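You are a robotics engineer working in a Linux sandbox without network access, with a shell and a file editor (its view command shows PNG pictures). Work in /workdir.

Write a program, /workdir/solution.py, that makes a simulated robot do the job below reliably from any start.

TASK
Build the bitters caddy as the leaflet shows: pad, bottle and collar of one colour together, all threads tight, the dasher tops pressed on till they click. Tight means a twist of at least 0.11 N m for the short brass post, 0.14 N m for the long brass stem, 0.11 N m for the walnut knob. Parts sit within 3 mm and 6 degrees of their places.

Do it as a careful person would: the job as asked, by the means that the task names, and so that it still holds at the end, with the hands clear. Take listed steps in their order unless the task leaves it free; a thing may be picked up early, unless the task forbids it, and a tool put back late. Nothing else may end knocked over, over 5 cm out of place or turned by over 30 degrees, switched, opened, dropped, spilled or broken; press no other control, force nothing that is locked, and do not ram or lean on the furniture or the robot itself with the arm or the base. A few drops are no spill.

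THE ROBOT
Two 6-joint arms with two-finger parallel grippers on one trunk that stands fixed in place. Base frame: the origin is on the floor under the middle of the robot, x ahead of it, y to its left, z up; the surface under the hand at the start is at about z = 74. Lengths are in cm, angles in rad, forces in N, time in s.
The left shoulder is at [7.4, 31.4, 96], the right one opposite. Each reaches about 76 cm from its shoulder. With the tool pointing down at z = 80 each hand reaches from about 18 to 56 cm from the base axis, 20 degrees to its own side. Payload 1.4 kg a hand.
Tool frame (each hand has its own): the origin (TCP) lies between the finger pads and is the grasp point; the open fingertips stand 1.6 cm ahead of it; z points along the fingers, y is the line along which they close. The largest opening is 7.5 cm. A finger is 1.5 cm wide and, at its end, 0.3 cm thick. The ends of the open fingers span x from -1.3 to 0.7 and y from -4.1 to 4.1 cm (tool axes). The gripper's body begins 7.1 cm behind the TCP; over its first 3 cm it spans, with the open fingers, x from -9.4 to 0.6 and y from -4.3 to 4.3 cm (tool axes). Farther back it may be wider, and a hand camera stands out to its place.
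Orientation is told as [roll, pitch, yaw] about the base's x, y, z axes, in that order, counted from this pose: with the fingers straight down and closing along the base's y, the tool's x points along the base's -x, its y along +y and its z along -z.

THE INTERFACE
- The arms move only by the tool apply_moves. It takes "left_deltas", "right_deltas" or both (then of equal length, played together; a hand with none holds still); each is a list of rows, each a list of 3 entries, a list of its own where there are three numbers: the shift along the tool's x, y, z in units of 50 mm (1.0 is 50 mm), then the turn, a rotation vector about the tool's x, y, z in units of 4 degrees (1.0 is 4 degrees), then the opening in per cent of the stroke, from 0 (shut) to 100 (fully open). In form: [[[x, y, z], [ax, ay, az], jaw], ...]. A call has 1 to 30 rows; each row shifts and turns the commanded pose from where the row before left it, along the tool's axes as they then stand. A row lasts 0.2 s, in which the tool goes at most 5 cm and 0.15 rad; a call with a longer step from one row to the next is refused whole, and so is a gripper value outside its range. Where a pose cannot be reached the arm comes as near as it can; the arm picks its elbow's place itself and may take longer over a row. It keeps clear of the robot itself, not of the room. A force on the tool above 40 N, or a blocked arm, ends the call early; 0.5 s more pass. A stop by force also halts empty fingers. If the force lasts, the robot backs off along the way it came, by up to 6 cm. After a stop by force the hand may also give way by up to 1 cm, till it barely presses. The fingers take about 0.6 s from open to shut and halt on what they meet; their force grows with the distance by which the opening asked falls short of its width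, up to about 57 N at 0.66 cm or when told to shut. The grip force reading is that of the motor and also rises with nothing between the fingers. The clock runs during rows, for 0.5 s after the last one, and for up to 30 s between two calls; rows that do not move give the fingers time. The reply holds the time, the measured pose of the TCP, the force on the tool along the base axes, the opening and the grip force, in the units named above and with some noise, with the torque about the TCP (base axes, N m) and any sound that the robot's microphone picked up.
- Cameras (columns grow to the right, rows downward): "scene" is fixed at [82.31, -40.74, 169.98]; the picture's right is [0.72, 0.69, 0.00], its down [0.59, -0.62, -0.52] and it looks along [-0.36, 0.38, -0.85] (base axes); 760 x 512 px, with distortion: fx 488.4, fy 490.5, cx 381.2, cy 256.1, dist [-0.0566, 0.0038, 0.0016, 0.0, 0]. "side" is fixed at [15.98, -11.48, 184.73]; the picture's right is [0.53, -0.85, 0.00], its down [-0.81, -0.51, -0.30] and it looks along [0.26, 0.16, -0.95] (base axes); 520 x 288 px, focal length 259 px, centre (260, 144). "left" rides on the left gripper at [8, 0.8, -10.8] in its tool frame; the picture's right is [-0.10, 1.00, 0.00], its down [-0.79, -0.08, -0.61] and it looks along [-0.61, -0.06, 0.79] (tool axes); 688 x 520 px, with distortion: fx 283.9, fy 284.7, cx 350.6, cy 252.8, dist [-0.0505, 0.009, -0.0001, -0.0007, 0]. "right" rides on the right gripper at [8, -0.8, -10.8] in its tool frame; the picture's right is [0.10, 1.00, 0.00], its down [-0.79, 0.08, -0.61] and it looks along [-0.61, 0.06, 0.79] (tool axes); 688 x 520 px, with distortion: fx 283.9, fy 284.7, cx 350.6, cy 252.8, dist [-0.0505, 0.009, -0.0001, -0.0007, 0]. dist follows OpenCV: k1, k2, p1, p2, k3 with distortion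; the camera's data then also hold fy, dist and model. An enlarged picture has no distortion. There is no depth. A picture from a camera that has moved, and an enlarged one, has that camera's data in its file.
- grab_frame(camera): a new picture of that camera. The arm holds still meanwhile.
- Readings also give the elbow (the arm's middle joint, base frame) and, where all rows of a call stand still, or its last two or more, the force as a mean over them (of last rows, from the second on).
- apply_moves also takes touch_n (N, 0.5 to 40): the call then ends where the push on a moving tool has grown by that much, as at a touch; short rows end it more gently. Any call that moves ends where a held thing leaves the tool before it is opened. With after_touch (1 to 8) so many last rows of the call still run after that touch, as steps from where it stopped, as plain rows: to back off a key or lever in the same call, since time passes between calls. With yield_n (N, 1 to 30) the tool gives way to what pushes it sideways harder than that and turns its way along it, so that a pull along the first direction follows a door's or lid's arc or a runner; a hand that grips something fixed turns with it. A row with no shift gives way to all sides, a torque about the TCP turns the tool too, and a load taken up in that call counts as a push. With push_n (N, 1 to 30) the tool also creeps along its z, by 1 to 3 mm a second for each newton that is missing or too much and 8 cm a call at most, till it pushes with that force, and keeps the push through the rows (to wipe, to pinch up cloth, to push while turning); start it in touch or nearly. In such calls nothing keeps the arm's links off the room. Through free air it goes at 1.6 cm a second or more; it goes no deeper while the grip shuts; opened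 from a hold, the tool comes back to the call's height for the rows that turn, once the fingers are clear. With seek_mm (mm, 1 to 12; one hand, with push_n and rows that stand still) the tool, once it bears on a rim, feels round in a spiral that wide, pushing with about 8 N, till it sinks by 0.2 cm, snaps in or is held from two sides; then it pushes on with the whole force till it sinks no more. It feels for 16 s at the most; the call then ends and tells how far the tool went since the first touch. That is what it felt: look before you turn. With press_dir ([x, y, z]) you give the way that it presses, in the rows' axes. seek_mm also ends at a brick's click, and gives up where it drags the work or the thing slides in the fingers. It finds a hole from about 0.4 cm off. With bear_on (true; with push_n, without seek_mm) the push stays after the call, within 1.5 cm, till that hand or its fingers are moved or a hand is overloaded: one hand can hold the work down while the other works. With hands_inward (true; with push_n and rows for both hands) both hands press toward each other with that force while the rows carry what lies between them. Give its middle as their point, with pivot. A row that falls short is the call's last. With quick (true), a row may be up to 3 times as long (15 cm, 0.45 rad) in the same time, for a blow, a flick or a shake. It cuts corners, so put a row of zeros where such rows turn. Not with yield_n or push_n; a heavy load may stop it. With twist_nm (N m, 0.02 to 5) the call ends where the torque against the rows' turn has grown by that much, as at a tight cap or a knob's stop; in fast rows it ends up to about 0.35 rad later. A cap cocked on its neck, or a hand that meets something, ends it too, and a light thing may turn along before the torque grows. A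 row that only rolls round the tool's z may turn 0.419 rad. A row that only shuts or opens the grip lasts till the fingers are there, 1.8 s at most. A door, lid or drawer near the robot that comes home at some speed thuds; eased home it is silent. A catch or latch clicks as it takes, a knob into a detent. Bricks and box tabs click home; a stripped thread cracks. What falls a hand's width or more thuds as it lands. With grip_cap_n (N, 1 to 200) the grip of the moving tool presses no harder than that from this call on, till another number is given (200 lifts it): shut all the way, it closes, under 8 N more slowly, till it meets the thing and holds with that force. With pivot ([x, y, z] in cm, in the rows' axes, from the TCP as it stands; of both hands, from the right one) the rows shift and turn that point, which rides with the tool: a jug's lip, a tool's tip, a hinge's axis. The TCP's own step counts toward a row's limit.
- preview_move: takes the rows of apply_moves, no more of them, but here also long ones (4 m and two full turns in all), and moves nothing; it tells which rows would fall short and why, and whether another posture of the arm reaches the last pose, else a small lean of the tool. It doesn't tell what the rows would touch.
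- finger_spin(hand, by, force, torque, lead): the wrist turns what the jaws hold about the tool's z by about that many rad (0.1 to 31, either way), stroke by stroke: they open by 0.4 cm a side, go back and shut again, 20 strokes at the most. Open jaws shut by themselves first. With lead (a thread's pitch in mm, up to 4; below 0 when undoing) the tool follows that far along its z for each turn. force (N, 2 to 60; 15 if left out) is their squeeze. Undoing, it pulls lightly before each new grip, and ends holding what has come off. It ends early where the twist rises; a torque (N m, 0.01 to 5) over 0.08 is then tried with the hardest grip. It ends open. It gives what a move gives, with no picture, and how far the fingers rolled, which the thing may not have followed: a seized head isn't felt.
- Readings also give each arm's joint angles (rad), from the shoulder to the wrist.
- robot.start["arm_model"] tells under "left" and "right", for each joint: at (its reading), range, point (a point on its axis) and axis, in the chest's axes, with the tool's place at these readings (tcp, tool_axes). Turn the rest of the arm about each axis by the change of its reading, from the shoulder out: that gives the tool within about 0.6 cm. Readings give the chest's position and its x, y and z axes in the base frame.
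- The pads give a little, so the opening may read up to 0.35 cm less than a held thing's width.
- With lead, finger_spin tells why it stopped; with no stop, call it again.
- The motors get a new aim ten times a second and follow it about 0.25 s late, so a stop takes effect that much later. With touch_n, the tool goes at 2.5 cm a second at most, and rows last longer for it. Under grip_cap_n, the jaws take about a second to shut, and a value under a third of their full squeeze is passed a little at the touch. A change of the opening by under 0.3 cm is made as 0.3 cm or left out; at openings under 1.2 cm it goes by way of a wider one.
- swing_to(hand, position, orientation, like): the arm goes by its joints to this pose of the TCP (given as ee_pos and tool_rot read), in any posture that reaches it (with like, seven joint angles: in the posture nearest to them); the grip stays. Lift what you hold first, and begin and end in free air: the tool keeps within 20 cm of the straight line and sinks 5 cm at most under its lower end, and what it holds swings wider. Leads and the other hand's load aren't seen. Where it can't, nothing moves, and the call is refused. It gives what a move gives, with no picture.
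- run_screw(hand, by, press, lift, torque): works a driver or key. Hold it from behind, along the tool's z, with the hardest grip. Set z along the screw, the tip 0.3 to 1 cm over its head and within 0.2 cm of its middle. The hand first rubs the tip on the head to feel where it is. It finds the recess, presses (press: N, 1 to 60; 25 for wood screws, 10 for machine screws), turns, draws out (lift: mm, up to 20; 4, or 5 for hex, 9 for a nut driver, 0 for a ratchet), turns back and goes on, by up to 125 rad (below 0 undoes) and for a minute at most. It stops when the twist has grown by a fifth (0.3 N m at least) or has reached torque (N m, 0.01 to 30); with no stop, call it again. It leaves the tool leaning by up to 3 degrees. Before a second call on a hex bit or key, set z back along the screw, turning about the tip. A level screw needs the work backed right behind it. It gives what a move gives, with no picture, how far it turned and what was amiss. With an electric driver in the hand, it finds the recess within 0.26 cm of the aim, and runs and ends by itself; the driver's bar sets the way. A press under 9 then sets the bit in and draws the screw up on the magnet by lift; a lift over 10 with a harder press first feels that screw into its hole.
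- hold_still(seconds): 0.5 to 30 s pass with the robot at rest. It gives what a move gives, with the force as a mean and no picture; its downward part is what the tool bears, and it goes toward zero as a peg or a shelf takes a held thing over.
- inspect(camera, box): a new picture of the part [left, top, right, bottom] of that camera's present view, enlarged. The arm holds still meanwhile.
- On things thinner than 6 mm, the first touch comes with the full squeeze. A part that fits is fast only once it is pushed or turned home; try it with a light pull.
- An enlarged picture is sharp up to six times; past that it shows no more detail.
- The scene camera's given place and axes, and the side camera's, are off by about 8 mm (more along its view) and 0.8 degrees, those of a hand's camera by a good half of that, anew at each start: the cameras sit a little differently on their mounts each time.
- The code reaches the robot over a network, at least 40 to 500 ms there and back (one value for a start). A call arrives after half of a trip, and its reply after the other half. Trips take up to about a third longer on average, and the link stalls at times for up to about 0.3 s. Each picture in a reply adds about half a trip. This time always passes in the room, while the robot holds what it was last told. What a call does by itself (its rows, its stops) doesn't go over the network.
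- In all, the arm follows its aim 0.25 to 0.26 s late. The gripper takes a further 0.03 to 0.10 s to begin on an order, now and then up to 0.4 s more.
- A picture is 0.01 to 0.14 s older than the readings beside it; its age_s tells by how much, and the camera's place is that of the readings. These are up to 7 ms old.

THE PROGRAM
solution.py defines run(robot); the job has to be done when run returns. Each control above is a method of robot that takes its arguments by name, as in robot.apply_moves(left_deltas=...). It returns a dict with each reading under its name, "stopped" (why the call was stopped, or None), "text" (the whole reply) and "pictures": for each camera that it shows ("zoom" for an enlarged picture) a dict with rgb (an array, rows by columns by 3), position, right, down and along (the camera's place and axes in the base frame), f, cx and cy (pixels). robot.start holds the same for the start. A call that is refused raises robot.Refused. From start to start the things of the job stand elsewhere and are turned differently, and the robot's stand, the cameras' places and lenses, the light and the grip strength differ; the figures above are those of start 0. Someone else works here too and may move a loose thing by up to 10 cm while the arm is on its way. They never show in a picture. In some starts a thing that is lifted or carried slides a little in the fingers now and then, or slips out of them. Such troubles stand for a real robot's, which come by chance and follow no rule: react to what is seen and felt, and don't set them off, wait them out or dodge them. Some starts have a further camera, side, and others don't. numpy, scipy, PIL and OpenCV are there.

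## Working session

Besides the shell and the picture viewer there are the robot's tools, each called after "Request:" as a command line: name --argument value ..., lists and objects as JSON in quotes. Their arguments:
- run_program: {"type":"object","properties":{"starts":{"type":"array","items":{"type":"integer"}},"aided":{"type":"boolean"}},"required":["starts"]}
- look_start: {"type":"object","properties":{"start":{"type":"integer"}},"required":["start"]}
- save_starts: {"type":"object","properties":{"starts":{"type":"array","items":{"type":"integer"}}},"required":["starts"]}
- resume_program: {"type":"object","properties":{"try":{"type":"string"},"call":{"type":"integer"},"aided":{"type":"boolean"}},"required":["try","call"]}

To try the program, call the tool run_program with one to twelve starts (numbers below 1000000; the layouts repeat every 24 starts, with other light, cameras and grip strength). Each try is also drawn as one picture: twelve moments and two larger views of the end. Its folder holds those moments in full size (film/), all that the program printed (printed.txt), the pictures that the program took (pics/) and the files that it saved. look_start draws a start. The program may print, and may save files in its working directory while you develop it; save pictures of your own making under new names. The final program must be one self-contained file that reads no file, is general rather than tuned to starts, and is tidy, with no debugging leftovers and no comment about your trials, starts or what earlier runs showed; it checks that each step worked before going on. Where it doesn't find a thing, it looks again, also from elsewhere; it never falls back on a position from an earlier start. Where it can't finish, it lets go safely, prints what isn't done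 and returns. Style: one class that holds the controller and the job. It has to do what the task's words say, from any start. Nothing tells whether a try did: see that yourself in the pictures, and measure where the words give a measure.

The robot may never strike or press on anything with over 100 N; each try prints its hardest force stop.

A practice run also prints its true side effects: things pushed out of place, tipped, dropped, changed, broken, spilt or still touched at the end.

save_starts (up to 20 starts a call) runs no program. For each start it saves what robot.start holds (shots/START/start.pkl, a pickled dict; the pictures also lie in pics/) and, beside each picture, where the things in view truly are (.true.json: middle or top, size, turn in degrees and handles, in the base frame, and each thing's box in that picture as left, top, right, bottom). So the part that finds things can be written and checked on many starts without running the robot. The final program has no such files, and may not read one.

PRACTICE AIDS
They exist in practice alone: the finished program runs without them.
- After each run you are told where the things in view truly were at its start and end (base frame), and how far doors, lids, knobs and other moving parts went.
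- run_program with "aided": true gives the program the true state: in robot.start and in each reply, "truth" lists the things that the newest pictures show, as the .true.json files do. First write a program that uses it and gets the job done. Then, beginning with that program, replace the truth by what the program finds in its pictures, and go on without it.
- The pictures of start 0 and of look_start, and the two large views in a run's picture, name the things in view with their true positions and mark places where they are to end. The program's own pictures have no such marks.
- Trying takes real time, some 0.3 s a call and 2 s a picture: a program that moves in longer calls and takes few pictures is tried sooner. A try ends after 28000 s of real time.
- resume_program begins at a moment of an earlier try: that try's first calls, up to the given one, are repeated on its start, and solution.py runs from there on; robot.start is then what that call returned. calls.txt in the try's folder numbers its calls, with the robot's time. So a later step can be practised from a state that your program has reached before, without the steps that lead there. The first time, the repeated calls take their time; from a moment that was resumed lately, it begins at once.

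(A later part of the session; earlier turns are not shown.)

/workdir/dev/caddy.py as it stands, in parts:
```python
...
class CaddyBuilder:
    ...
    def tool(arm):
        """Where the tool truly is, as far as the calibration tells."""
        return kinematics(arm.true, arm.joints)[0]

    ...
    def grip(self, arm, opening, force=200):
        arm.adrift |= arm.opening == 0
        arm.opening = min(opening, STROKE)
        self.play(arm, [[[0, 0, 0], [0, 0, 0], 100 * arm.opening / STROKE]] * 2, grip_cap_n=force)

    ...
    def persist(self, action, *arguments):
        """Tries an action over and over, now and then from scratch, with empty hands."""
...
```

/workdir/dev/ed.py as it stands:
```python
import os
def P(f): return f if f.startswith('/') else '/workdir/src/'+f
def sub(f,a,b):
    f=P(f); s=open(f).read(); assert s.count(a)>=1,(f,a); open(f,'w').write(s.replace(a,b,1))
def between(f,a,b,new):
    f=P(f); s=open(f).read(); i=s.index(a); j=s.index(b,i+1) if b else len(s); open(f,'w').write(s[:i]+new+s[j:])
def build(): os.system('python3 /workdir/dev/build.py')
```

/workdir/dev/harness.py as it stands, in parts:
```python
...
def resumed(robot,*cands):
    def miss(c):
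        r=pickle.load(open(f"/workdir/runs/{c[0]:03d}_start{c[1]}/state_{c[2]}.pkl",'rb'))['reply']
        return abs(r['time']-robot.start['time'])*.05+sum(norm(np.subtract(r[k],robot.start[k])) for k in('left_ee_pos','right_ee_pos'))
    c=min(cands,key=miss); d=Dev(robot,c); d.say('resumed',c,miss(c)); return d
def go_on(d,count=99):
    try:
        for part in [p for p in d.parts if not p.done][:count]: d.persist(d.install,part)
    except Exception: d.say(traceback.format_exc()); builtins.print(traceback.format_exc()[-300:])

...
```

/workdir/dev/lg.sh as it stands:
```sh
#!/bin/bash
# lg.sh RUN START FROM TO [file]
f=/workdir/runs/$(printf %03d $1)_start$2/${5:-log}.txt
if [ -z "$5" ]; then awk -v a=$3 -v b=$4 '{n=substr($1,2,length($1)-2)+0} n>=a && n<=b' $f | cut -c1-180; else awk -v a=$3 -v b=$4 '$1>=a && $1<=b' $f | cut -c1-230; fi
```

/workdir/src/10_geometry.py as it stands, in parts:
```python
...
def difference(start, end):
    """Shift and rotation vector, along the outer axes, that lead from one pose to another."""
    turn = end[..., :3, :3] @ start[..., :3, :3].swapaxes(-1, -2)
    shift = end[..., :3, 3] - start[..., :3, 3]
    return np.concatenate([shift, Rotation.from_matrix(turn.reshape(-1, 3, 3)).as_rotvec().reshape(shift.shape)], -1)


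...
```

```bash
cd /workdir; for d in runs/035_*; do echo "$(basename $d): $(grep -h Setback $d/printed.txt | cut -c10-70 | tr '\n' ';')"; done; for d in runs/03[36]_*; do echo "$(basename $d): $(grep -h SETBACK $d/log.txt | cut -c1-60 | sed 's/SETBACK //' | tr '\n' ';')"; done; grep -h "SETBACK" runs/03[89]_*/log.txt | grep -v "TEST" | sed 's/^\[[0-9]*\] SETBACK //' | cut -c1-60 | sort | uniq -c | sort -rn; dev/lg.sh 39 140 920 935; dev/lg.sh 39 140 925 936 trace; dev/lg.sh 39 140 999 1021;  dev/lg.sh 39 140 1005 1021 trace
```

```text
035_start160: the arm can't go that way;the plate isn't where it was;
035_start161: 
035_start162: the green bottle doesn't go on;stopped in row 14 (right hand): the held thing left the tool;;
035_start163: 
035_start164: stopped in row 8 (left hand): the held thing left the tool; t;the plate doesn't go on;the plate doesn't go on;the plate doesn't go on;
035_start165: stopped in row 8 (right hand): the held thing left the tool; ;the plate isn't where it was;the plate doesn't go on;
035_start166: 
035_start167: stopped in row 9 (right hand): the held thing left the tool; ;the blue collar isn't where it was;the green collar doesn't go on;
035_start168: stopped in row 8 (left hand): the held thing left the tool; t;the plate doesn't go on;
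035_start169: 
035_start170: the orange bottle doesn't go on;
035_start171: stopped in row 9 (right hand): the held thing left the tool; ;something is in the hand's way;something is in the hand's way;the knob hasn't caught its thread;
033_start129: [406] the plate doesn't go on;[1006] stopped in row 1 (right hand): the held thing;
033_start133: 
033_start140: [90] the brass post isn't where it was;
033_start142: [166] the brass post hasn't caught its thread;[408] the plate isn't where it was;
033_start143: [89] the brass post isn't where it was;
033_start146: 
033_start152: [90] the brass post isn't where it was;[139] the brass post isn't where it was;[930] the knob hasn't caught its thread;
033_start154: [584] the orange collar isn't where it was;[924] the arm can't go that way;
036_start160: [286] stopped in row 10 (left hand): the held thing ;
036_start164: [160] the brass post hasn't caught its thread;
036_start165: [530] the blue collar isn't where it was;[993] stopped in row 14 (right hand): the held thing;[1014] stopped in row 1 (right hand): the held thing;[1034] stopped in row 14 (right hand): the held thin;
036_start167: 
036_start168: [353] the plate doesn't go on;[373] the plate doesn't go on;[392] the plate doesn't go on;[535] the fingers missed the blue collar;[542] the blue collar isn't where it was;
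036_start171: 
     23 the brass stem isn't where it was
     21 the dasher isn't where it was
     19 the blue collar isn't to be found
     11 the blue collar isn't where it was
      8 the red collar isn't to be found
      3 the fingers missed the green collar
      3 something is in the hand's way
      2 the knob hasn't caught its thread
      2 the fingers missed the orange bottle
      2 the brass stem hasn't caught its thread
      1 the red collar isn't where it was
      1 the orange bottle doesn't go on
      1 the hand can't get at the red bottle
      1 the hand can't get at the brass post
      1 the green collar isn't where it was
      1 the brass post hasn't caught its thread
      1 stopped in row 8 (right hand): the held thing left the tool;
      1 stopped in row 7 (right hand): the held thing left the tool;
      1 stopped in row 6 (left hand): the held thing left the tool; 
      1 stopped in row 17 (left hand): the held thing left the tool;
      1 stopped in row 12 (left hand): the held thing left the tool;
      1 stopped in row 10 (right hand): the held thing left the tool
[920]     caddy True 0.56 [ 0.06  0.06  0.06 -0.07 -0.05  0.01]
[920]     saw blue collar True 0.93 [ 0.05 -0.03 -0.15  1.28  0.56  0.31]
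[920]   confirm [-0.09  0.01 -0.23  0.58  0.78 30.7 ]
[920] ===== blue collar done t=1944 cpu=131
[920] install green collar
[921]   hold [51.3 47.  76.3] tilt 10 q [-0.37  1.1   1.    0.89  1.52 -0.07]
[925]     saw green collar True 0.86 [ 0.13 -0.05  0.01  0.72  0.74 -0.84]
[925]   hold [51.5 47.  76.3] tilt 9 q [-0.36  1.12  0.97  0.91  1.54 -0.08]
[929]     saw green collar True 0.83 [-0.03  0.04  0.09  0.53  0.41 -0.02]
[935] SETBACK the fingers missed the green collar
[935] ===== before regain t=1982 cpu=132
926 apply l 2 t 1955.6 [52.18, 47.13, 80.61] [-0.024, -0.15, 0.281] w 4.39 0.0 F [-9.7, -4.0, -0.2] [-0.05, -0.07, 0.01]
927 apply l 14 t 1959.0 [52.06, 47.23, 80.12] [-0.023, -0.148, 0.283] w 4.39 0.1 F [2.3, 0.3, -0.2] [-0.03, -0.01, -0.02]
928 apply l 14 t 1962.3 [51.99, 47.23, 80.35] [-0.021, -0.143, 0.279] w 4.39 0.0 F [9.5, 2.6, -0.5] [-0.05, 0.09, 0.02]
930 apply l 3 t 1963.7 [52.15, 47.06, 79.22] [-0.014, -0.152, 0.281] w 4.39 0.1 F [1.3, 1.3, 1.2] [-0.09, 0.03, -0.08]
931 apply l 6 t 1965.5 [52.2, 47.06, 76.85] [-0.014, -0.15, 0.281] w 4.39 0.1 F [-2.7, -0.4, 1.9] [-0.07, 0.04, -0.05]
932 apply l 14 t 1969.1 [52.33, 47.31, 76.93] [-0.009, -0.155, 0.276] w 4.39 0.0 F [9.5, 4.0, -0.9] [-0.04, 0.11, 0.03]
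933 apply l 14 t 1972.5 [52.31, 47.3, 76.85] [-0.011, -0.156, 0.279] w 4.39 0.0 F [2.6, 0.1, 1.3] [0.04, 0.04, -0.01]
934 apply l 14 t 1975.8 [52.0, 47.25, 76.21] [-0.009, -0.141, 0.276] w 4.39 0.0 F [-1.2, -0.8, -0.5] [0.07, -0.07, -0.01]
935 apply l 2 t 1981.6 [51.89, 47.34, 76.26] [-0.01, -0.138, 0.251] w 3.81 24.3 F [-0.14, 0.49, 0.69] [-0.04, -0.06, -0.24]
936 apply l 2 t 1982.8 [51.94, 47.2, 76.26] [-0.012, -0.138, 0.269] w 5.0 0.1 F [-1.98, -0.33, 0.5] [0.02, 0.0, -0.1]
[999] install red collar
[1002]   recognise red collar [50.  25.4 73.8  0.1  0.4  0.2]
[1003]   hold [50.1 25.4 75.7] tilt 0 q [ 0.1   1.11  1.01  1.03  1.55 -0.11]
[1006]     saw red collar True 0.82 [-0.3   0.1   0.6   0.63  0.49 -0.04]
[1006]   hold [49.8 25.5 76.3] tilt 1 q [ 0.1   1.1   1.01  1.05  1.56 -0.11]
[1009]     saw red collar True 0.84 [-0.04  0.02  0.05 -0.23 -0.87 -1.86]
[1021] STOPPED stopped in row 17 (left hand): the held thing left the tool; the commanded pose is now the measured one
[1021] SETBACK stopped in row 17 (left hand): the held thing left the tool; the commanded pose is now the measured one
[1021] ===== before regain t=2171 cpu=137
1005 apply l 14 t 2129.6 [50.44, 25.7, 79.72] [-0.025, 0.021, -0.206] w 4.28 0.0 F [-5.1, 0.7, -0.6] [-0.01, 0.0, -0.01]
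1007 apply l 2 t 2131.1 [50.16, 25.65, 80.22] [-0.023, 0.035, -0.208] w 4.28 0.1 F [0.6, 0.2, -0.9] [-0.05, -0.01, 0.0]
1008 apply l 14 t 2134.5 [50.29, 25.8, 80.31] [-0.018, 0.031, -0.206] w 4.28 0.1 F [-2.4, 0.0, -0.8] [0.02, 0.0, -0.01]
1010 apply l 3 t 2135.8 [50.27, 25.76, 78.77] [-0.019, 0.012, -0.244] w 4.28 0.1 F [10.5, -0.6, -1.9] [0.09, 0.07, 0.07]
1011 apply l 6 t 2137.6 [50.36, 25.72, 76.82] [-0.017, 0.007, -0.244] w 4.28 0.1 F [-0.7, 0.3, 3.6] [-0.02, 0.03, 0.04]
1012 apply l 14 t 2141.0 [50.39, 25.81, 76.88] [-0.017, 0.005, -0.238] w 4.28 0.0 F [-2.2, 1.0, -0.6] [0.02, 0.03, 0.04]
1013 apply l 14 t 2144.4 [50.41, 25.77, 76.86] [-0.019, 0.005, -0.241] w 4.28 0.1 F [2.7, -1.0, 1.0] [-0.05, 0.09, -0.01]
1014 apply l 14 t 2147.8 [50.39, 25.82, 76.85] [-0.019, 0.004, -0.239] w 4.28 0.1 F [-4.2, 0.6, 2.2] [-0.07, -0.04, 0.01]
1015 apply l 14 t 2151.1 [50.39, 25.81, 76.84] [-0.017, 0.004, -0.237] w 4.28 0.4 F [-7.0, 0.1, 2.5] [-0.07, -0.06, -0.01]
1016 apply l 14 t 2154.5 [50.4, 25.8, 76.84] [-0.017, 0.004, -0.241] w 4.28 0.0 F [-1.8, 0.7, 2.8] [-0.04, 0.06, 0.02]
1017 apply l 14 t 2157.9 [50.4, 25.84, 76.83] [-0.017, 0.005, -0.239] w 4.28 0.1 F [1.5, -0.2, 3.0] [-0.06, -0.02, 0.02]
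1018 apply l 14 t 2161.3 [50.39, 25.82, 76.83] [-0.019, 0.002, -0.241] w 4.28 0.1 F [1.7, -0.4, 3.6] [-0.11, 0.0, -0.02]
1019 apply l 2 t 2163.0 [50.33, 25.71, 76.83] [-0.028, 0.004, -0.237] w 3.13 21.1 F [-1.48, -0.17, 3.11] [-0.04, 0.07, 0.02]
1020 apply l 10 t 2165.6 [49.94, 25.7, 79.85] [-0.029, 0.028, -0.239] w 3.13 21.2 F [-0.4, -0.5, -1.8] [-0.09, -0.05, -0.02]
1021 apply l 17 t 2170.6 [32.43, -5.96, 91.62] [-0.012, 0.009, 0.337] w 0.0 25.3 F [0.8, -1.5, 0.0] [-0.01, -0.03, -0.01] stopped in row 17 (left hand): the held thing left the tool; the commanded pose is now the measured one
```

```bash
cd /workdir; dev/lg.sh 36 168 325 415 | grep -v "saw .*bottle\|saw .*collar\|saw dasher\|saw knob\|saw brass stem"; grep -h "PROBE near plate" -A3 runs/03[3689]_*/log.txt | grep PROBE | cut -c1-100 | awk '/near/{printf "\n"} {printf "%s | ", $3" "$6" "$7" "$9$10" "$11" "$12" "$13}'
```

```text
[325]   hold [ 58.4 -25.4  76.5] tilt 22 q [0.07 1.07 1.09 0.66 1.57 0.01]
[328]     saw plate True 1.12 [ 0.1   0.28  0.16 -0.38 -0.27 -0.17]
[328]   hold [ 58.5 -25.1  76.7] tilt 22 q [0.07 1.07 1.08 0.66 1.58 0.01]
[331]     saw plate True 1.1 [-0.03 -0.01 -0.   -0.01 -0.01 -0.01]
[340]     held 1.05 [-0.    0.06  0.03 -0.02  0.   -0.02] grasp [   0.6    0.1    2.4   -0.4 -157.6    0.1]
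[340]     caddy True 0.69 [ 0.05  0.19 -0.18  0.23  0.34 -0.37]
[345]     caddy True 0.54 [-0.22  0.07  0.11 -0.36  0.    0.12]
[347] PROBE near plate right heading 0 fk [-0.3  0.  29.2]
[349] PROBE wiggle0 plate right heading 0 fk [ 1.2  0.1 26.6]
[350] PROBE wiggle0.8 plate right heading 0 fk [ 1.7 -0.6 26.8]
[351] PROBE wiggle1.6 plate right heading 0 fk [ 2.2 -1.8 26.7]
[352] PROBE wiggle2.4 plate right heading 0 fk [ 2.2 -2.5 26.8]
[353] PROBE wiggle3.2 plate right heading 0 fk [ 2.7 -3.  26.9]
[353] PROBE down plate right heading 0 fk [ 2.7 -3.  26.9]
[353] SETBACK the plate doesn't go on
[353] ===== before regain t=800 cpu=47
[354] install plate
[358]     held 1.06 [ 0.    0.   -0.    0.01  0.07 -0.  ] grasp [   0.6    0.1    2.4   -0.4 -157.6    0.1]
[358]     caddy True 0.7 [ 0.14  0.01 -0.09  0.39 -0.03 -0.05]
[363]     caddy True 0.56 [-0.   -0.02  0.08 -0.05  0.   -0.02]
[367] PROBE near plate right heading -1 fk [ 0.2  0.6 29.8]
[369] PROBE wiggle0 plate right heading 0 fk [ 1.  -0.1 26.8]
[370] PROBE wiggle0.8 plate right heading 0 fk [ 1.5 -0.3 26.9]
[371] PROBE wiggle1.6 plate right heading 0 fk [ 1.7 -0.4 27. ]
[372] PROBE wiggle2.4 plate right heading 0 fk [ 1.9 -0.8 26.9]
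[373] PROBE wiggle3.2 plate right heading 0 fk [ 2.2 -1.1 26.9]
[373] PROBE down plate right heading 0 fk [ 2.2 -1.1 26.9]
[373] SETBACK the plate doesn't go on
[373] ===== before regain t=851 cpu=48
[374] install plate
[378]     held 1.08 [ 0.   -0.    0.    0.01  0.11  0.01] grasp [   0.7    0.1    2.4   -0.4 -157.5    0.1]
[378]     caddy True 0.67 [ 0.    0.03 -0.06  0.07 -0.   -0.  ]
[384]     caddy True 0.54 [-0.04 -0.08  0.05 -0.55  0.09 -0.15]
[386] PROBE near plate right heading -1 fk [-0.3  0.4 29.8]
[388] PROBE wiggle0 plate right heading 0 fk [ 1.4 -0.6 26.8]
[389] PROBE wiggle0.8 plate right heading 0 fk [ 1.8 -0.9 26.8]
[390] PROBE wiggle1.6 plate right heading 0 fk [ 2.3 -1.1 26.9]
[391] PROBE wiggle2.4 plate right heading 0 fk [ 2.3 -1.6 27.2]
[392] PROBE wiggle3.2 plate right heading 0 fk [ 2.6 -0.9 27. ]
[392] PROBE down plate right heading 0 fk [ 2.6 -0.9 27. ]
[392] SETBACK the plate doesn't go on
[392] ===== before regain t=899 cpu=49
[393] install plate
[397]     held 1.07 [ 0.    0.   -0.    0.01  0.11 -0.  ] grasp [   0.7    0.1    2.4   -0.4 -157.3    0.1]
[397]     caddy True 0.67 [ 0.08  0.07 -0.07  0.51 -0.04  0.06]
[402]     caddy True 0.55 [-0.13 -0.01  0.08 -0.52  0.05  0.01]
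[405] PROBE near plate right heading -1 fk [-0.   0.2 29.4]
[407] PROBE wiggle0 plate right heading 0 fk [-1.7  0.1 17.4]
[409] PROBE down plate right heading -1 fk [-1.3 -0.1  0.8]
[413]     caddy True 0.6 [ 0.01  0.17  0.09  0.68 -0.09  0.16]
[413]     saw plate True 0.93 [ 0.04 -0.01 -0.04  0.03 -0.28 -0.01]
[413]   confirm [ -0.05   0.09   0.05  -0.09  -0.03 -90.09]
[413] ===== plate done t=944 cpu=50
[413] install brass stem
[414]   hold [ 63.2 -36.7  81. ] tilt 36 q [-0.15  1.    1.11  0.47  1.49 -0.12]

near heading 0 [0.4 0.1 29.5]  | wiggle0 heading 0 [1.5 -0.6 27.2]  | wiggle0.8 heading 0 [2.1 -0.7 27.2]  | wiggle1.6 heading 1 [2.4 -1.1 27.2]  | 
near heading 0 [0. -0. 30.2]  | wiggle0 heading 0 [-1.1-0.8 18.4]   | down heading 0 [-1.20.1 0.6]   | 
near heading -4 [-0.60.1 29.5]   | wiggle0 heading -4 [-2.10. 17.9]   | down heading -4 [-1.90.4 0.5]   | 
near heading -2 [0.6 0.1 29.3]  | wiggle0 heading -2 [-1.1-0.3 19. ]  | down heading -2 [-1.40.3 1.8]   | 
near heading -4 [0. 0.2 28.5]  | wiggle0 heading -4 [-1.30.7 18.5]   | down heading -4 [-0.80.2 0.5]   | 
near heading -3 [0. -0.3 29.2]  | wiggle0 heading -2 [-2.-0.7 17.4]   | down heading -3 [-0.40.4 0.4]   | 
near heading -2 [0.1 -0.4 29.7]  | wiggle0 heading -2 [-1.5-0.6 18.6]   | down heading -2 [-1.60.4 0.1]   | 
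near heading -3 [-0.40.7 30.4]   | wiggle0 heading -2 [-1.4-0.5 19.6]   | down heading -3 [-1.9-0.6 0.8]   | 
near heading -4 [-0.4-0. 29.9]   | wiggle0 heading -4 [-1.-0.4 18.6]   | down heading -4 [-0.8-0.3 0.3]   | 
near heading -4 [0.2 0.2 29. ] | wiggle0 heading -4 [-1.50.1 19. ]  | down heading -4 [-0.6-0.1 0.3]   | 
near heading -2 [0.2 0.2 29.9]  | wiggle0 heading -2 [-1.5-0.5 18.3]   | down heading -3 [-0.60.2 0.3]   | 
near heading -4 [0.7 -0. 29.6]  | wiggle0 heading -4 [-1.8-1.2 18. ]  | down heading -5 [-1.7-0.3 0.4]   | 
near heading -8 [-0.6-0. 28.7]   | wiggle0 heading -8 [-0.7-0.7 19. ]  | down heading -8 [-0.60.5 0. ]  | 
near heading 0 [-0.30. 29.2]   | wiggle0 heading 0 [1.2 0.1 26.6]  | wiggle0.8 heading 0 [1.7 -0.6 26.8]  | wiggle1.6 heading 0 [2.2 -1.8 26.7]  | 
near heading -1 [0.2 0.6 29.8]  | wiggle0 heading 0 [1. -0.1 26.8]  | wiggle0.8 heading 0 [1.5 -0.3 26.9]  | wiggle1.6 heading 0 [1.7 -0.4 27. ] | 
near heading -1 [-0.30.4 29.8]   | wiggle0 heading 0 [1.4 -0.6 26.8]  | wiggle0.8 heading 0 [1.8 -0.9 26.8]  | wiggle1.6 heading 0 [2.3 -1.1 26.9]  | 
near heading -1 [-0.0.2 29.4]   | wiggle0 heading 0 [-1.70.1 17.4]   | down heading -1 [-1.3-0.1 0.8]   | 
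near heading -4 [0. 0.7 29.5]  | wiggle0 heading -4 [-2.2-0. 19.3]   | down heading -4 [-2.1-0.7 0.8]   | 
near heading -3 [-0.90.2 29.2]   | wiggle0 heading -3 [-1.6-0.3 18.1]   | down heading -3 [-1.9-0.3 0.3]   | 
near heading -4 [-1.60.3 30.1]   | wiggle0 heading -3 [-1.7-0.9 18.7]   | down heading -3 [-1.4-0.3 -0.3]   | 
near heading -10 [-1.40.3 28.9]   | wiggle0 heading -10 [-1.80.1 18.2]   | down heading -10 [-1.70.3 0.8]   | 
near heading -6 [-1.10.2 29. ]  | wiggle0 heading -5 [-1.2-0.2 19. ]  | down heading -5 [-1.2-0.2 1.2]   | 
near heading -3 [-0.9-0.1 28.9]   | wiggle0 heading -3 [-0.7-0.4 19.5]   | 
near heading -4 [-1.8-0.1 30. ]  | wiggle0 heading -4 [-0.5-0.5 19.3]   | down heading -4 [-0.5-0.6 0.7]   | 
near heading -3 [-1.40.1 29.2]   | wiggle0 heading -3 [-1.5-0.5 18.4]   | down heading -3 [-1.70.4 0.4]   | 
near heading -4 [-1.20. 28.8]   | wiggle0 heading -4 [-1.8-0.4 18. ]  | down heading -4 [-1.7-0.2 0.7]   | 
near heading -2 [-1.10.4 29.9]   | wiggle0 heading -1 [-1.6-0.6 17.5]   | down heading -2 [-2.1-0.2 0.5]   | 
near heading -2 [-1.70.1 30.4]   | wiggle0 heading -2 [-1.3-0.6 18.1]   | down heading -2 [-1.20.5 0. ]  | 
near heading -4 [-1.20.1 29.9]   | wiggle0 heading -3 [-1.7-0.3 18. ]  | down heading -3 [-1.50.4 0.4]   | 
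near heading -3 [-1.60.1 29.3]   | wiggle0 heading -3 [-0.9-0.3 19.1]   | down heading -3 [-1.0.4 0.8]   | 
```

```bash
cd /workdir; cat > tmp/e.py <<'EOF'
import sys; sys.path.insert(0,'/workdir/dev')
from ed import *
between('60_handling.py','''        self.grip(arm, 0, kind.squeeze)
        if abs''','        arm.held, arm.grasp = part','''        propped = difference(part.pose @ hold, self.tool(arm))[2] > 0.35 and len(part.missed) < 3
        if not propped:
            self.grip(arm, 0, kind.squeeze)
        if propped or abs(arm.width - kind.width + 0.1) > 0.3:
            part.missed.append(self.tool(arm)[:3, 1])
            raise RuntimeError(f"the fingers {'rest on something beside' if propped else 'missed'} the {part.name}")
''')
build()
EOF
python3 tmp/e.py; grep -n "=====" runs/039_start104/log.txt | sed -n '/1134/,$p' | head -4; grep -n "=====" runs/039_start107/log.txt | tail -22 | head -8; ls runs/039_start100/state_68* runs/039_start111/state_9[45]* runs/039_start140/state_99*
cat > solution.py <<'EOF'
import sys; sys.path.insert(0,'/workdir/dev')
from harness import *
def run(robot):
    d=resumed(robot,(39,104,1134),(39,111,950),(39,100,685),(39,107,1399),(39,140,997))
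    d.persist(d.regain)
    go_on(d,2)
EOF
grep -n "^113[3-6] " runs/039_start104/calls.txt; head -3 runs/039_start104/calls.txt; grep -n "^113[3-6] " runs/039_start104/trace.txt | cut -c1-60
```

```text
522:[1134] ===== before regain t=2417 cpu=129
544:[1178] ===== prepared t=2619 cpu=280
551:[1203] ===== surveyed t=2651 cpu=293
567:[1236] ===== dasher done t=2736 cpu=296
463:[1068] ===== before regain t=2696 cpu=166
483:[1105] ===== blue collar done t=2789 cpu=170
500:[1138] ===== green collar done t=2878 cpu=173
507:[1154] ===== before regain t=2915 cpu=174
525:[1191] ===== red collar done t=3012 cpu=177
546:[1225] ===== orange collar done t=3103 cpu=182
555:[1245] ===== before regain t=3152 cpu=183
572:[1286] ===== dasher done t=3260 cpu=186
runs/039_start100/state_685.pkl
runs/039_start111/state_944.pkl
runs/039_start111/state_950.pkl
runs/039_start111/state_957.pkl
runs/039_start140/state_997.pkl
1133:1133 2415.4 s apply_moves
1134:1134 2416.6 s apply_moves
1135:1135 2417.9 s apply_moves
1136:1136 2420.7 s apply_moves
1 3.4 s apply_moves
2 6.8 s apply_moves
3 8.1 s apply_moves
968:1133 apply l 5 t 2415.4 [26.02, 46.35, 81.53] [-0.039, -
969:1134 apply l 2 t 2416.6 [26.03, 46.33, 81.57] [-0.036, -
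970:1135 apply l 2 t 2417.9 [26.09, 46.4, 81.65] [-0.039, -0
971:1136 apply l 11 t 2420.7 [26.14, 46.44, 86.8] [-0.042, -
```

```bash
cd /workdir; sed -i 's/go_on(d,2)/go_on(d,3)/' solution.py
```

```text
(no output)
```

Request:
resume_program --try "039_start104" --call 1134

```text
start 104: the program ran to its end; ended at 3402 s after 467 calls; force stops 0; side effects: none; picture: runs/040_start104/film.png
truly, at the start (base frame, cm): marble caddy base middle [47.4, 2.4, 75.4], turned -42.0 degrees; walnut gallery plate middle [58.3, -26.1, 75.4], turned -90.0 degrees; orange bitters bottle middle [60.4, 36.5, 79.9], turned -99.0 degrees; orange neck collar middle [52.9, 43.9, 75.0], turned -99.0 degrees; red bitters bottle middle [62.3, 48.7, 79.9], turned -99.0 degrees; red neck collar middle [54.6, 31.7, 75.0], turned -106.0 degrees; green bitters bottle middle [59.5, 30.3, 79.9], turned -99.0 degrees; green neck collar middle [53.9, 50.0, 75.0], turned -99.0 degrees; blue bitters bottle middle [46.7, 46.5, 79.9], turned -124.0 degrees; blue neck collar middle [58.1, 42.3, 75.0], turned 170.0 degrees; short brass post middle [52.8, -39.5, 75.4], turned 140.0 degrees; long brass stem middle [62.3, -38.1, 78.4], turned -90.0 degrees; walnut knob middle [46.3, -38.6, 75.8], turned -90.0 degrees; steel dasher top middle [26.1, 45.4, 75.5], turned 53.0 degrees; steel dasher top middle [44.7, 39.1, 76.0], turned -164.0 degrees; steel dasher top middle [34.3, -30.0, 75.5], turned 97.0 degrees
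truly, at the end (base frame, cm): marble caddy base middle [33.4, -0.2, 75.4], turned -44.0 degrees; walnut gallery plate middle [33.3, -0.2, 80.5], turned -46.0 degrees; orange bitters bottle middle [27.6, -0.2, 80.6], turned 150.0 degrees; orange neck collar middle [27.5, -0.2, 83.9], turned -123.0 degrees; red bitters bottle middle [33.4, -6.0, 80.6], turned -152.0 degrees; red neck collar middle [33.4, -6.0, 84.0], turned -151.0 degrees; green bitters bottle middle [39.2, -0.2, 80.6], turned -151.0 degrees; green neck collar middle [39.1, -0.2, 83.9], turned -159.0 degrees; blue bitters bottle middle [33.3, 5.6, 80.6], turned 166.0 degrees; blue neck collar middle [33.3, 5.6, 83.9], turned 112.0 degrees; short brass post middle [33.4, -0.2, 79.1], turned 39.0 degrees; long brass stem middle [33.4, -0.2, 85.3], turned -120.0 degrees; walnut knob middle [33.4, -0.2, 89.7], turned 62.0 degrees; steel dasher top middle [27.6, -0.2, 86.3], turned 147.0 degrees; steel dasher top middle [33.4, -6.0, 86.3], turned -162.0 degrees; steel dasher top middle [33.3, 5.6, 86.3], turned -126.0 degrees
```

```bash
cd /workdir; grep -v "saw .*bottle\|saw .*collar\|recognise dasher None" runs/040_start104/log.txt | cut -c1-150 | sed -n '/dasher done/,$p' | tail -62
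```

```text
[1477]   stroke 3 1.58 0.12
[1478]   stroke 3 2.1 0.1
[1479]   stroke 3 2.62 0.09
[1480]   stroke 3 3.15 0.11
[1488]   stroke 4 0.53 0.09
[1489]   stroke 4 1.05 0.07
[1490]   stroke 4 1.58 0.11
[1491]   stroke 4 2.1 0.06
[1492]   stroke 4 2.62 0.1
[1493]   stroke 4 3.15 0.06
[1501]   stroke 5 0.53 0.1
[1502]   stroke 5 1.05 0.13
[1503]   stroke 5 1.58 0.08
[1504]   stroke 5 2.1 0.08
[1505]   stroke 5 2.62 0.1
[1506]   stroke 5 3.15 0.06
[1514]   stroke 6 0.53 0.11
[1515]   stroke 6 1.05 0.09
[1516]   stroke 6 1.58 0.11
[1517]   stroke 6 2.1 0.12
[1518]   stroke 6 2.62 0.11
[1519]   stroke 6 3.15 0.05
[1527]   stroke 7 0.53 0.11
[1528]   stroke 7 1.05 0.06
[1529]   stroke 7 1.58 0.07
[1530]   stroke 7 2.1 0.08
[1531]   stroke 7 2.62 0.08
[1532]   stroke 7 3.15 0.13
[1540]   stroke 8 0.53 0.08
[1541]   stroke 8 1.05 0.07
[1542]   stroke 8 1.58 0.06
[1543]   stroke 8 2.1 0.1
[1544]   stroke 8 2.62 0.07
[1545]   stroke 8 3.15 0.08
[1553]   stroke 9 0.53 0.07
[1554]   stroke 9 1.05 0.12
[1555]   stroke 9 1.58 0.06
[1556]   stroke 9 2.1 0.07
[1557]   stroke 9 2.62 0.1
[1558]   stroke 9 3.15 0.1
[1566]   stroke 10 0.53 0.05
[1567]   stroke 10 1.05 0.1
[1568]   stroke 10 1.58 0.09
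[1569]   stroke 10 2.1 0.09
[1570]   stroke 10 2.62 0.09
[1571]   stroke 10 3.15 0.04
[1579]   stroke 11 0.53 0.08
[1580]   stroke 11 1.05 0.1
[1581]   stroke 11 1.58 0.12
[1582]   stroke 11 2.1 0.05
[1583]   stroke 11 2.62 0.1
[1584]   stroke 11 3.15 0.01
[1592]   stroke 12 0.53 0.12
[1593]   stroke 12 1.05 0.13
[1594]   stroke 12 1.58 0.04
[1595]   stroke 12 2.1 0.16
[1596]   stroke 12 2.62 0.32
[1597]   stroke 12 2.83 0.3
[1601]     caddy True 0.57 [-0.16  0.03 -0.   -0.09 -0.27  0.03]
[1601]     saw knob True 0.95 [ 0.06  0.01  0.04 -0.51 -0.52  0.48]
[1601]   confirm [ 0.04  0.05  0.04 -0.01 -0.73  0.48]
[1601] ===== knob done t=3401 cpu=72
```

Request:
resume_program --try "039_start100" --call 685

```text
start 100: the program ran to its end; ended at 2640 s after 342 calls; force stops 0; side effects: none; picture: runs/041_start100/film.png
truly, at the start (base frame, cm): marble caddy base middle [51.1, 9.6, 75.4], turned -35.0 degrees; walnut gallery plate middle [59.2, -22.7, 75.4], turned -87.0 degrees; orange bitters bottle middle [61.3, 43.3, 79.9], turned -90.0 degrees; orange neck collar middle [52.8, 49.5, 75.0], turned -90.0 degrees; red bitters bottle middle [61.3, 55.7, 79.9], turned -90.0 degrees; red neck collar middle [52.8, 37.1, 75.0], turned -90.0 degrees; green bitters bottle middle [61.3, 37.1, 79.9], turned -90.0 degrees; green neck collar middle [52.8, 55.7, 75.0], turned -90.0 degrees; blue bitters bottle middle [61.3, 49.5, 79.9], turned -90.0 degrees; blue neck collar middle [54.3, 42.0, 75.0], turned 1.0 degrees; short brass post middle [58.4, -34.7, 77.6], turned -87.0 degrees; long brass stem middle [63.9, -34.4, 78.4], turned -87.0 degrees; walnut knob middle [48.0, -35.9, 75.8], turned -87.0 degrees; steel dasher top middle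 [45.3, 49.5, 76.0], turned -90.0 degrees; steel dasher top middle [45.3, 40.2, 76.0], turned -90.0 degrees; steel dasher top middle [34.4, -26.9, 75.5], turned 122.0 degrees
truly, at the end (base frame, cm): marble caddy base middle [32.7, 0.8, 75.4], turned -43.0 degrees; walnut gallery plate middle [32.7, 0.8, 80.5], turned -44.0 degrees; orange bitters bottle middle [26.9, 0.7, 80.6], turned -46.0 degrees; orange neck collar middle [51.5, 49.3, 75.0], turned -95.0 degrees; red bitters bottle middle [32.9, -4.9, 80.6], turned -25.0 degrees; red neck collar middle [52.6, 36.4, 75.0], turned -81.0 degrees; green bitters bottle middle [38.5, 1.0, 80.6], turned -135.0 degrees; green neck collar middle [38.5, 1.1, 83.9], turned 150.0 degrees; blue bitters bottle middle [32.6, 6.7, 80.6], turned -154.0 degrees; blue neck collar middle [32.5, 6.7, 83.9], turned -89.0 degrees; short brass post middle [32.7, 0.8, 79.1], turned -1.0 degrees; long brass stem middle [32.7, 0.8, 85.3], turned 45.0 degrees; walnut knob middle [47.9, -35.8, 75.8], turned -87.0 degrees; steel dasher top middle [45.3, 49.4, 76.0], turned -90.0 degrees; steel dasher top middle [45.3, 40.1, 76.0], turned -90.0 degrees; steel dasher top middle [34.4, -26.9, 75.5], turned 122.0 degrees
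```

Request:
resume_program --try "039_start111" --call 950

```text
start 111: the program ran to its end; ended at 2481 s after 141 calls; force stops 0; side effects: none; picture: runs/042_start111/film.png
truly, at the start (base frame, cm): marble caddy base middle [48.1, 13.3, 75.4], turned 140.0 degrees; walnut gallery plate middle [58.3, -26.1, 75.4], turned -90.0 degrees; orange bitters bottle middle [61.3, 38.3, 79.9], turned -90.0 degrees; orange neck collar middle [52.8, 44.5, 75.0], turned -90.0 degrees; red bitters bottle middle [61.3, 50.7, 79.9], turned -90.0 degrees; red neck collar middle [50.8, 32.7, 75.0], turned -39.0 degrees; green bitters bottle middle [61.3, 32.1, 79.9], turned -90.0 degrees; green neck collar middle [52.8, 50.7, 75.0], turned -90.0 degrees; blue bitters bottle middle [61.3, 44.5, 79.9], turned -90.0 degrees; blue neck collar middle [52.8, 38.3, 75.0], turned -90.0 degrees; short brass post middle [56.8, -38.1, 77.6], turned -90.0 degrees; long brass stem middle [62.3, -38.1, 78.4], turned -90.0 degrees; walnut knob middle [46.3, -38.6, 75.8], turned -90.0 degrees; steel dasher top middle [45.4, 38.6, 76.0], turned 36.0 degrees; steel dasher top middle [26.9, 40.2, 75.5], turned 78.0 degrees; steel dasher top middle [45.8, -21.6, 76.0], turned -90.0 degrees
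truly, at the end (base frame, cm): marble caddy base middle [32.5, 0.7, 75.4], turned 136.0 degrees; walnut gallery plate middle [32.5, 0.7, 80.5], turned -46.0 degrees; orange bitters bottle middle [38.3, 0.8, 80.6], turned 117.0 degrees; orange neck collar middle [50.1, 38.9, 75.0], turned -59.0 degrees; red bitters bottle middle [32.4, 6.4, 80.6], turned -105.0 degrees; red neck collar middle [32.4, 6.5, 83.9], turned 1.0 degrees; green bitters bottle middle [26.7, 0.7, 80.6], turned -144.0 degrees; green neck collar middle [26.7, 0.8, 83.9], turned -160.0 degrees; blue bitters bottle middle [32.5, -5.1, 80.6], turned -164.0 degrees; blue neck collar middle [32.5, -5.0, 83.9], turned -57.0 degrees; short brass post middle [32.5, 0.7, 79.1], turned -21.0 degrees; long brass stem middle [32.5, 0.7, 85.3], turned 132.0 degrees; walnut knob middle [46.3, -38.6, 75.8], turned -90.0 degrees; steel dasher top middle [45.4, 38.6, 76.0], turned 36.0 degrees; steel dasher top middle [26.9, 40.2, 75.5], turned 78.0 degrees; steel dasher top middle [45.8, -21.6, 76.0], turned -90.0 degrees
```

Request:
resume_program --try "039_start140" --call 997

```text
start 140: the program ran to its end; ended at 2423 s after 137 calls; force stops 0; side effects: none; picture: runs/043_start140/film.png
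truly, at the start (base frame, cm): marble caddy base middle [54.1, 1.4, 75.4], turned -34.0 degrees; walnut gallery plate middle [58.9, -29.4, 75.4], turned -94.0 degrees; orange bitters bottle middle [61.3, 33.3, 79.9], turned -90.0 degrees; orange neck collar middle [52.8, 39.5, 75.0], turned -90.0 degrees; red bitters bottle middle [61.3, 45.7, 79.9], turned -90.0 degrees; red neck collar middle [50.9, 25.8, 75.0], turned -95.0 degrees; green bitters bottle middle [61.3, 27.1, 79.9], turned -90.0 degrees; green neck collar middle [52.8, 45.7, 75.0], turned -90.0 degrees; blue bitters bottle middle [61.3, 39.5, 79.9], turned -90.0 degrees; blue neck collar middle [49.5, 30.9, 75.0], turned 93.0 degrees; short brass post middle [48.9, -24.9, 75.4], turned 118.0 degrees; long brass stem middle [61.1, -42.8, 78.4], turned -93.0 degrees; walnut knob middle [45.1, -42.6, 75.8], turned -93.0 degrees; steel dasher top middle [29.8, 44.6, 75.5], turned -174.0 degrees; steel dasher top middle [45.3, 30.2, 76.0], turned -90.0 degrees; steel dasher top middle [35.1, -26.4, 75.5], turned 57.0 degrees
truly, at the end (base frame, cm): marble caddy base middle [31.9, 0.0, 75.4], turned -44.0 degrees; walnut gallery plate middle [31.8, 0.0, 80.5], turned -45.0 degrees; orange bitters bottle middle [26.1, 0.0, 80.6], turned -148.0 degrees; orange neck collar middle [26.1, 0.0, 83.9], turned -129.0 degrees; red bitters bottle middle [31.9, -5.8, 80.6], turned -59.0 degrees; red neck collar middle [31.9, -5.7, 83.9], turned -165.0 degrees; green bitters bottle middle [37.7, 0.1, 80.6], turned -135.0 degrees; green neck collar middle [37.7, 0.2, 83.9], turned 7.0 degrees; blue bitters bottle middle [31.8, 5.7, 80.6], turned -154.0 degrees; blue neck collar middle [31.7, 5.7, 83.9],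 turned 81.0 degrees; short brass post middle [31.9, 0.0, 79.1], turned 86.0 degrees; long brass stem middle [31.9, 0.0, 85.3], turned -43.0 degrees; walnut knob middle [45.0, -42.6, 75.8], turned -93.0 degrees; steel dasher top middle [29.8, 44.6, 75.5], turned -174.0 degrees; steel dasher top middle [45.4, 30.0, 76.0], turned -90.0 degrees; steel dasher top middle [31.8, 5.7, 86.3], turned -150.0 degrees
```

Request:
resume_program --try "039_start107" --call 1399

```text
start 107: the program ran to its end; ended at 3737 s after 78 calls; force stops 0; side effects: none; picture: runs/044_start107/film.png
truly, at the start (base frame, cm): marble caddy base middle [43.9, 11.5, 75.4], turned -28.0 degrees; walnut gallery plate middle [58.3, -26.1, 75.4], turned -90.0 degrees; orange bitters bottle middle [61.3, 38.3, 79.9], turned -90.0 degrees; orange neck collar middle [47.9, 41.9, 75.0], turned 14.0 degrees; red bitters bottle middle [61.3, 50.7, 79.9], turned -90.0 degrees; red neck collar middle [50.4, 31.8, 75.0], turned -57.0 degrees; green bitters bottle middle [61.3, 32.1, 79.9], turned -90.0 degrees; green neck collar middle [52.8, 50.7, 75.0], turned -90.0 degrees; blue bitters bottle middle [61.3, 44.5, 79.9], turned -90.0 degrees; blue neck collar middle [52.8, 38.3, 75.0], turned -90.0 degrees; short brass post middle [56.8, -38.1, 77.6], turned -90.0 degrees; long brass stem middle [62.3, -38.1, 78.4], turned -90.0 degrees; walnut knob middle [46.3, -38.6, 75.8], turned -90.0 degrees; steel dasher top middle [43.9, 49.7, 76.0], turned 113.0 degrees; steel dasher top middle [45.3, 35.2, 76.0], turned -90.0 degrees; steel dasher top middle [44.3, -24.2, 76.0], turned 101.0 degrees
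truly, at the end (base frame, cm): marble caddy base middle [32.6, 1.3, 75.4], turned -42.0 degrees; walnut gallery plate middle [32.6, 1.3, 80.5], turned -43.0 degrees; orange bitters bottle middle [26.8, 1.0, 80.6], turned -130.0 degrees; orange neck collar middle [26.8, 1.1, 83.9], turned -52.0 degrees; red bitters bottle middle [32.9, -4.4, 80.6], turned 168.0 degrees; red neck collar middle [32.9, -4.5, 83.9], turned -170.0 degrees; green bitters bottle middle [38.4, 1.7, 80.6], turned -127.0 degrees; green neck collar middle [38.4, 1.6, 83.9], turned -132.0 degrees; blue bitters bottle middle [32.3, 7.1, 80.6], turned -138.0 degrees; blue neck collar middle [32.2, 7.1, 83.9], turned -129.0 degrees; short brass post middle [32.6, 1.3, 79.1], turned -10.0 degrees; long brass stem middle [32.6, 1.3, 85.3], turned -133.0 degrees; walnut knob middle [46.2, -38.6, 75.8], turned -90.0 degrees; steel dasher top middle [32.9, -4.4, 86.3], turned -40.0 degrees; steel dasher top middle [38.4, 1.7, 86.3], turned 150.0 degrees; steel dasher top middle [32.3, 7.1, 86.3], turned -122.0 degrees
   ~~~~~~~~~^^^^^^^^^^^^^^^^^^^^^^^^^^^^^^^^^^^^^^^^^^^^^^^^^^^^^^^^^^^^^^^^^^^^^^^
cv2.error: OpenCV(4.12.0) /io/opencv/modules/imgproc/src/imgwarp.cpp:1713: error: (-215:Assertion failed) dst.cols < SHRT_MAX && dst.rows < SHRT_MAX && src.cols < SHRT_MAX && src.rows < SHRT_MAX in function 'remap'
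```

```bash
cd /workdir; grep -v "saw .*bottle\|saw .*collar\|stroke" runs/040_start104/log.txt | cut -c1-150 | sed -n '/dasher done/,/install knob/p' | tail -82; echo; grep -v "saw " runs/044_start107/log.txt | cut -c1-150 | head -60; grep -h "SETBACK" runs/04[123]_*/log.txt | cut -c1-100
```

```text
[1238] ===== dasher done t=2602 cpu=27
[1238] install dasher
[1241]   recognise dasher None
[1243]   recognise dasher None
[1245]   recognise dasher None
[1247]   recognise dasher None
[1249]   recognise dasher None
[1251]   recognise dasher None
[1253]   recognise dasher None
[1255]   recognise dasher None
[1257]   recognise dasher None
[1259]   recognise dasher None
[1261]   recognise dasher None
[1263]   recognise dasher None
[1265]   recognise dasher None
[1268]   recognise dasher None
[1270]   recognise dasher None
[1272]   recognise dasher None
[1274]   recognise dasher None
[1276]   recognise dasher None
[1278]   recognise dasher None
[1280]   recognise dasher None
[1280] ===== prepared t=2672 cpu=41
[1280] [[ 0.35 -0.3   0.93  1.67  2.15  3.46 -0.39  0.13  0.19 -0.02 -0.04 -0.23 -0.03  0.04  0.02]
 [-0.18 -0.    1.01  2.42 -2.06 -1.68  0.39 -0.13  0.13  0.04 -0.02  0.08  0.05 -0.02  0.01]]
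[1280] views [10, 7] rms [0.31 0.53 0.62 0.12 0.13 0.15] max [0.78 1.19 1.49 0.36 0.24 0.29] base [ 32.023  -0.008  74.064  -0.248   0.118 -43.772]
[1305]   recognise knob [ 45.6 -38.4  74.   -0.3   0.1   0.6]
[1305]   recognise dasher None
[1305] ===== surveyed t=2700 cpu=48
[1307]   recognise dasher [ 25.1  46.2  75.1 -33.8  85.1  33.9]
[1309]     saw dasher True 0.83 [-0.04  0.1  -0.31  0.07 -0.07  0.43]
[1310]   hold [25.7 47.  76. ] tilt 0 q [-0.71  0.49  2.18  0.42  1.53 -0.  ]
[1313]     saw dasher True 0.67 [ 0.14 -0.03  0.06  0.09 -0.1  -2.05]
[1313]   hold [25.9 46.9 76.1] tilt 0 q [-0.7   0.49  2.18  0.42  1.53 -0.03]
[1316]     saw dasher True 0.67 [-0.12 -0.08  0.19  0.1  -0.11  0.82]
[1322]     held 0.88 [ 0.28  0.02 -0.38  0.   -0.53 -0.33] grasp [  1.2   0.    0.9  -0.5 -90.5  -0.3]
[1325]     held 0.87 [ 0.01  0.   -0.01  0.    0.   -0.02] grasp [  1.2   0.    0.8  -0.4 -90.5  -0.4]
[1327]   set down [-0.04 -0.24  0.08 -0.21 -0.18 -0.27] [0.05, 0.08, 0.07]
[1331]   hold [31.  33.9 76.3] tilt 42 q [0.15 0.44 2.36 0.44 2.25 1.72]
[1336]     saw dasher True 0.96 [-0.45  0.31  0.15  0.96  0.03  0.29]
[1336]   hold [30.6 34.1 76.4] tilt 43 q [0.15 0.43 2.37 0.45 2.27 1.73]
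[1339]     saw dasher True 0.9 [ 0.03 -0.01 -0.01  0.06  0.02 -0.11]
[1345]     held 0.92 [ 0.01  0.02 -0.11  0.16  0.2   0.21] grasp [  -0.6    0.     1.8 -164.3   -0.   -73.1]
[1348]     held 0.94 [ 0.03  0.01 -0.05 -0.04 -0.   -0.05] grasp [  -0.5    0.     1.7 -164.4   -0.   -73.2]
[1350]   set down [-0.32  0.02  0.66 -0.3   8.29 -0.11] [0.47, -0.17, 0.06]
[1354]   hold [25. 34. 76.] tilt 0 q [-0.35  0.3   2.52  0.29  1.53  0.64]
[1358]     saw dasher True 1.03 [ 0.55  0.65 -0.19  0.05  0.4   1.47]
[1358]   hold [25.6 34.7 75.9] tilt 0 q [-0.33  0.35  2.45  0.31  1.54  0.43]
[1361]     saw dasher True 1.01 [-0.01 -0.05  0.02  0.2   0.42  0.66]
[1361]   hold [25.6 34.6 75.9] tilt 1 q [-0.33  0.35  2.45  0.32  1.54  0.44]
[1364]     saw dasher True 0.93 [-0.04 -0.03  0.07  0.01 -0.02 -0.39]
[1373]     held 1.05 [ 0.06  0.03 -0.14 -0.2  -0.04 -0.01] grasp [ -0.    0.    1.9 178.4 -23.5   0.5]
[1373]     caddy True 0.59 [ 0.05  0.2  -0.1   0.41  0.13 -0.07]
[1376]     caddy True 0.59 [-0.08 -0.   -0.02  0.11  0.13 -0.09]
[1379] PROBE near dasher left heading -3 fk [-0.9 -0.3 15.3]
[1381] PROBE wiggle0 dasher left heading -3 fk [-1.3  0.2 10.8]
[1382] PROBE wiggle0.8 dasher left heading -4 fk [-0.8  2.1  4.2]
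[1384] PROBE down dasher left heading -3 fk [-0.  -0.1  0.3]
[1387] heard: snap
[1387]   press 27 True [0.8, -1.8, 20.1]
[1391] ===== dasher done t=2908 cpu=68
[1391] install knob

[1399] resumed (39, 107, 1399) 0.009999999999999787
[1399] ===== before regain t=3554 cpu=1
[1400] install dasher
[1405]   recognise dasher None
[1407]   recognise dasher None
[1409]   recognise dasher None
[1411]   recognise dasher None
[1413]   recognise dasher None
[1415]   recognise dasher None
[1417]   recognise dasher None
[1419]   recognise dasher None
[1421]   recognise dasher None
[1423]   recognise dasher None
[1425]   recognise dasher None
[1427]   recognise dasher None
[1430]   recognise dasher None
[1432]   recognise dasher None
[1434]   recognise dasher None
[1436]   recognise dasher None
[1438]   recognise dasher None
[1440]   recognise dasher None
[1442]   recognise dasher None
[1444]   recognise dasher None
[1444] ===== prepared t=3648 cpu=14
[1444] [[-0.38 -0.07  0.58  1.36 -1.53 -3.36  0.2  -0.06  0.02  0.    0.11  0.24 -0.04 -0.04  0.02]
 [-0.1   0.02  0.84  0.51  1.5   0.64 -0.2   0.06  0.09 -0.07 -0.03 -0.18  0.02  0.04  0.03]]
[1444] views [10, 7] rms [0.31 0.57 0.84 0.12 0.1  0.19] max [0.7  0.93 1.95 0.27 0.24 0.43] base [ 32.099   1.15   74.129  -0.275   0.192 -42.614]
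[1470]   recognise knob [ 45.8 -39.2  73.8  -0.3   0.1   2.4]
[1470]   recognise dasher None
[1470] ===== surveyed t=3692 cpu=21
[1473]   recognise dasher None
[1475]   recognise dasher None
[1477] Traceback (most recent call last):
  File "/workdir/dev/harness.py", line 137, in go_on
    for part in [p for p in d.parts if not p.done][:count]: d.persist(d.install,part)
                                                            ~~~~~~~~~^^^^^^^^^^^^^^^^
  File "/workdir/dev/caddy.py", line 1310, in persist
    return action(*arguments)
  File "/workdir/dev/harness.py", line 104, in _inst
    s.say('install',part.name); CaddyBuilder.install(s,part); s.mark(part.name+' done')
                                ~~~~~~~~~~~~~~~~~~~~^^^^^^^^
  File "/workdir/dev/caddy.py", line 1271, in install
    arm = arm or self.fetch(part)
                 ~~~~~~~~~~^^^^^^
  File "/workdir/dev/caddy.py", line 1083, in fetch
    self.find(part)
    ~~~~~~~~~^^^^^^
  File "/workdir/dev/caddy.py", line 910, in find
    self.search(part, turn, least, fallen)
    ~~~~~~~~~~~^^^^^^^^^^^^^^^^^^^^^^^^^^^
  File "/workdir/dev/caddy.py", line 894, in search
    self.recognise(shots, part, least, fallen)
    ~~~~~~~~~~~~~~^^^^^^^^^^^^^^^^^^^^^^^^^^^^
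  File "/workdir/dev/harness.py", line 106, in _rec
    D=s.DRAW; s.DRAW=False; CaddyBuilder.recognise(s,shots,part,*a); s.DRAW=D; s.say('  recognise',part.name,None if part.pose is None else vec(part.p
                            ~~~~~~~~~~~~~~~~~~~~~~^^^^^^^^^^^^^^^^^
  File "/workdir/dev/caddy.py", line 867, in recognise
    best = surest([best, *self.sightings(shot, part, lying)])
                  ^^^^^^^^^^^^^^^^^^^^^^^^^^^^^^^^^^^^^^^^^^
  File "/workdir/dev/caddy.py", line 858, in sightings
[711] SETBACK the fingers rest on something beside the brass stem
[730] SETBACK the fingers rest on something beside the brass stem
[751] SETBACK the fingers rest on something beside the brass stem
[981] SETBACK the fingers missed the green collar
[966] SETBACK something is in the hand's way
[985] SETBACK the fingers rest on something beside the blue collar
[1020] SETBACK the fingers rest on something beside the red collar
```

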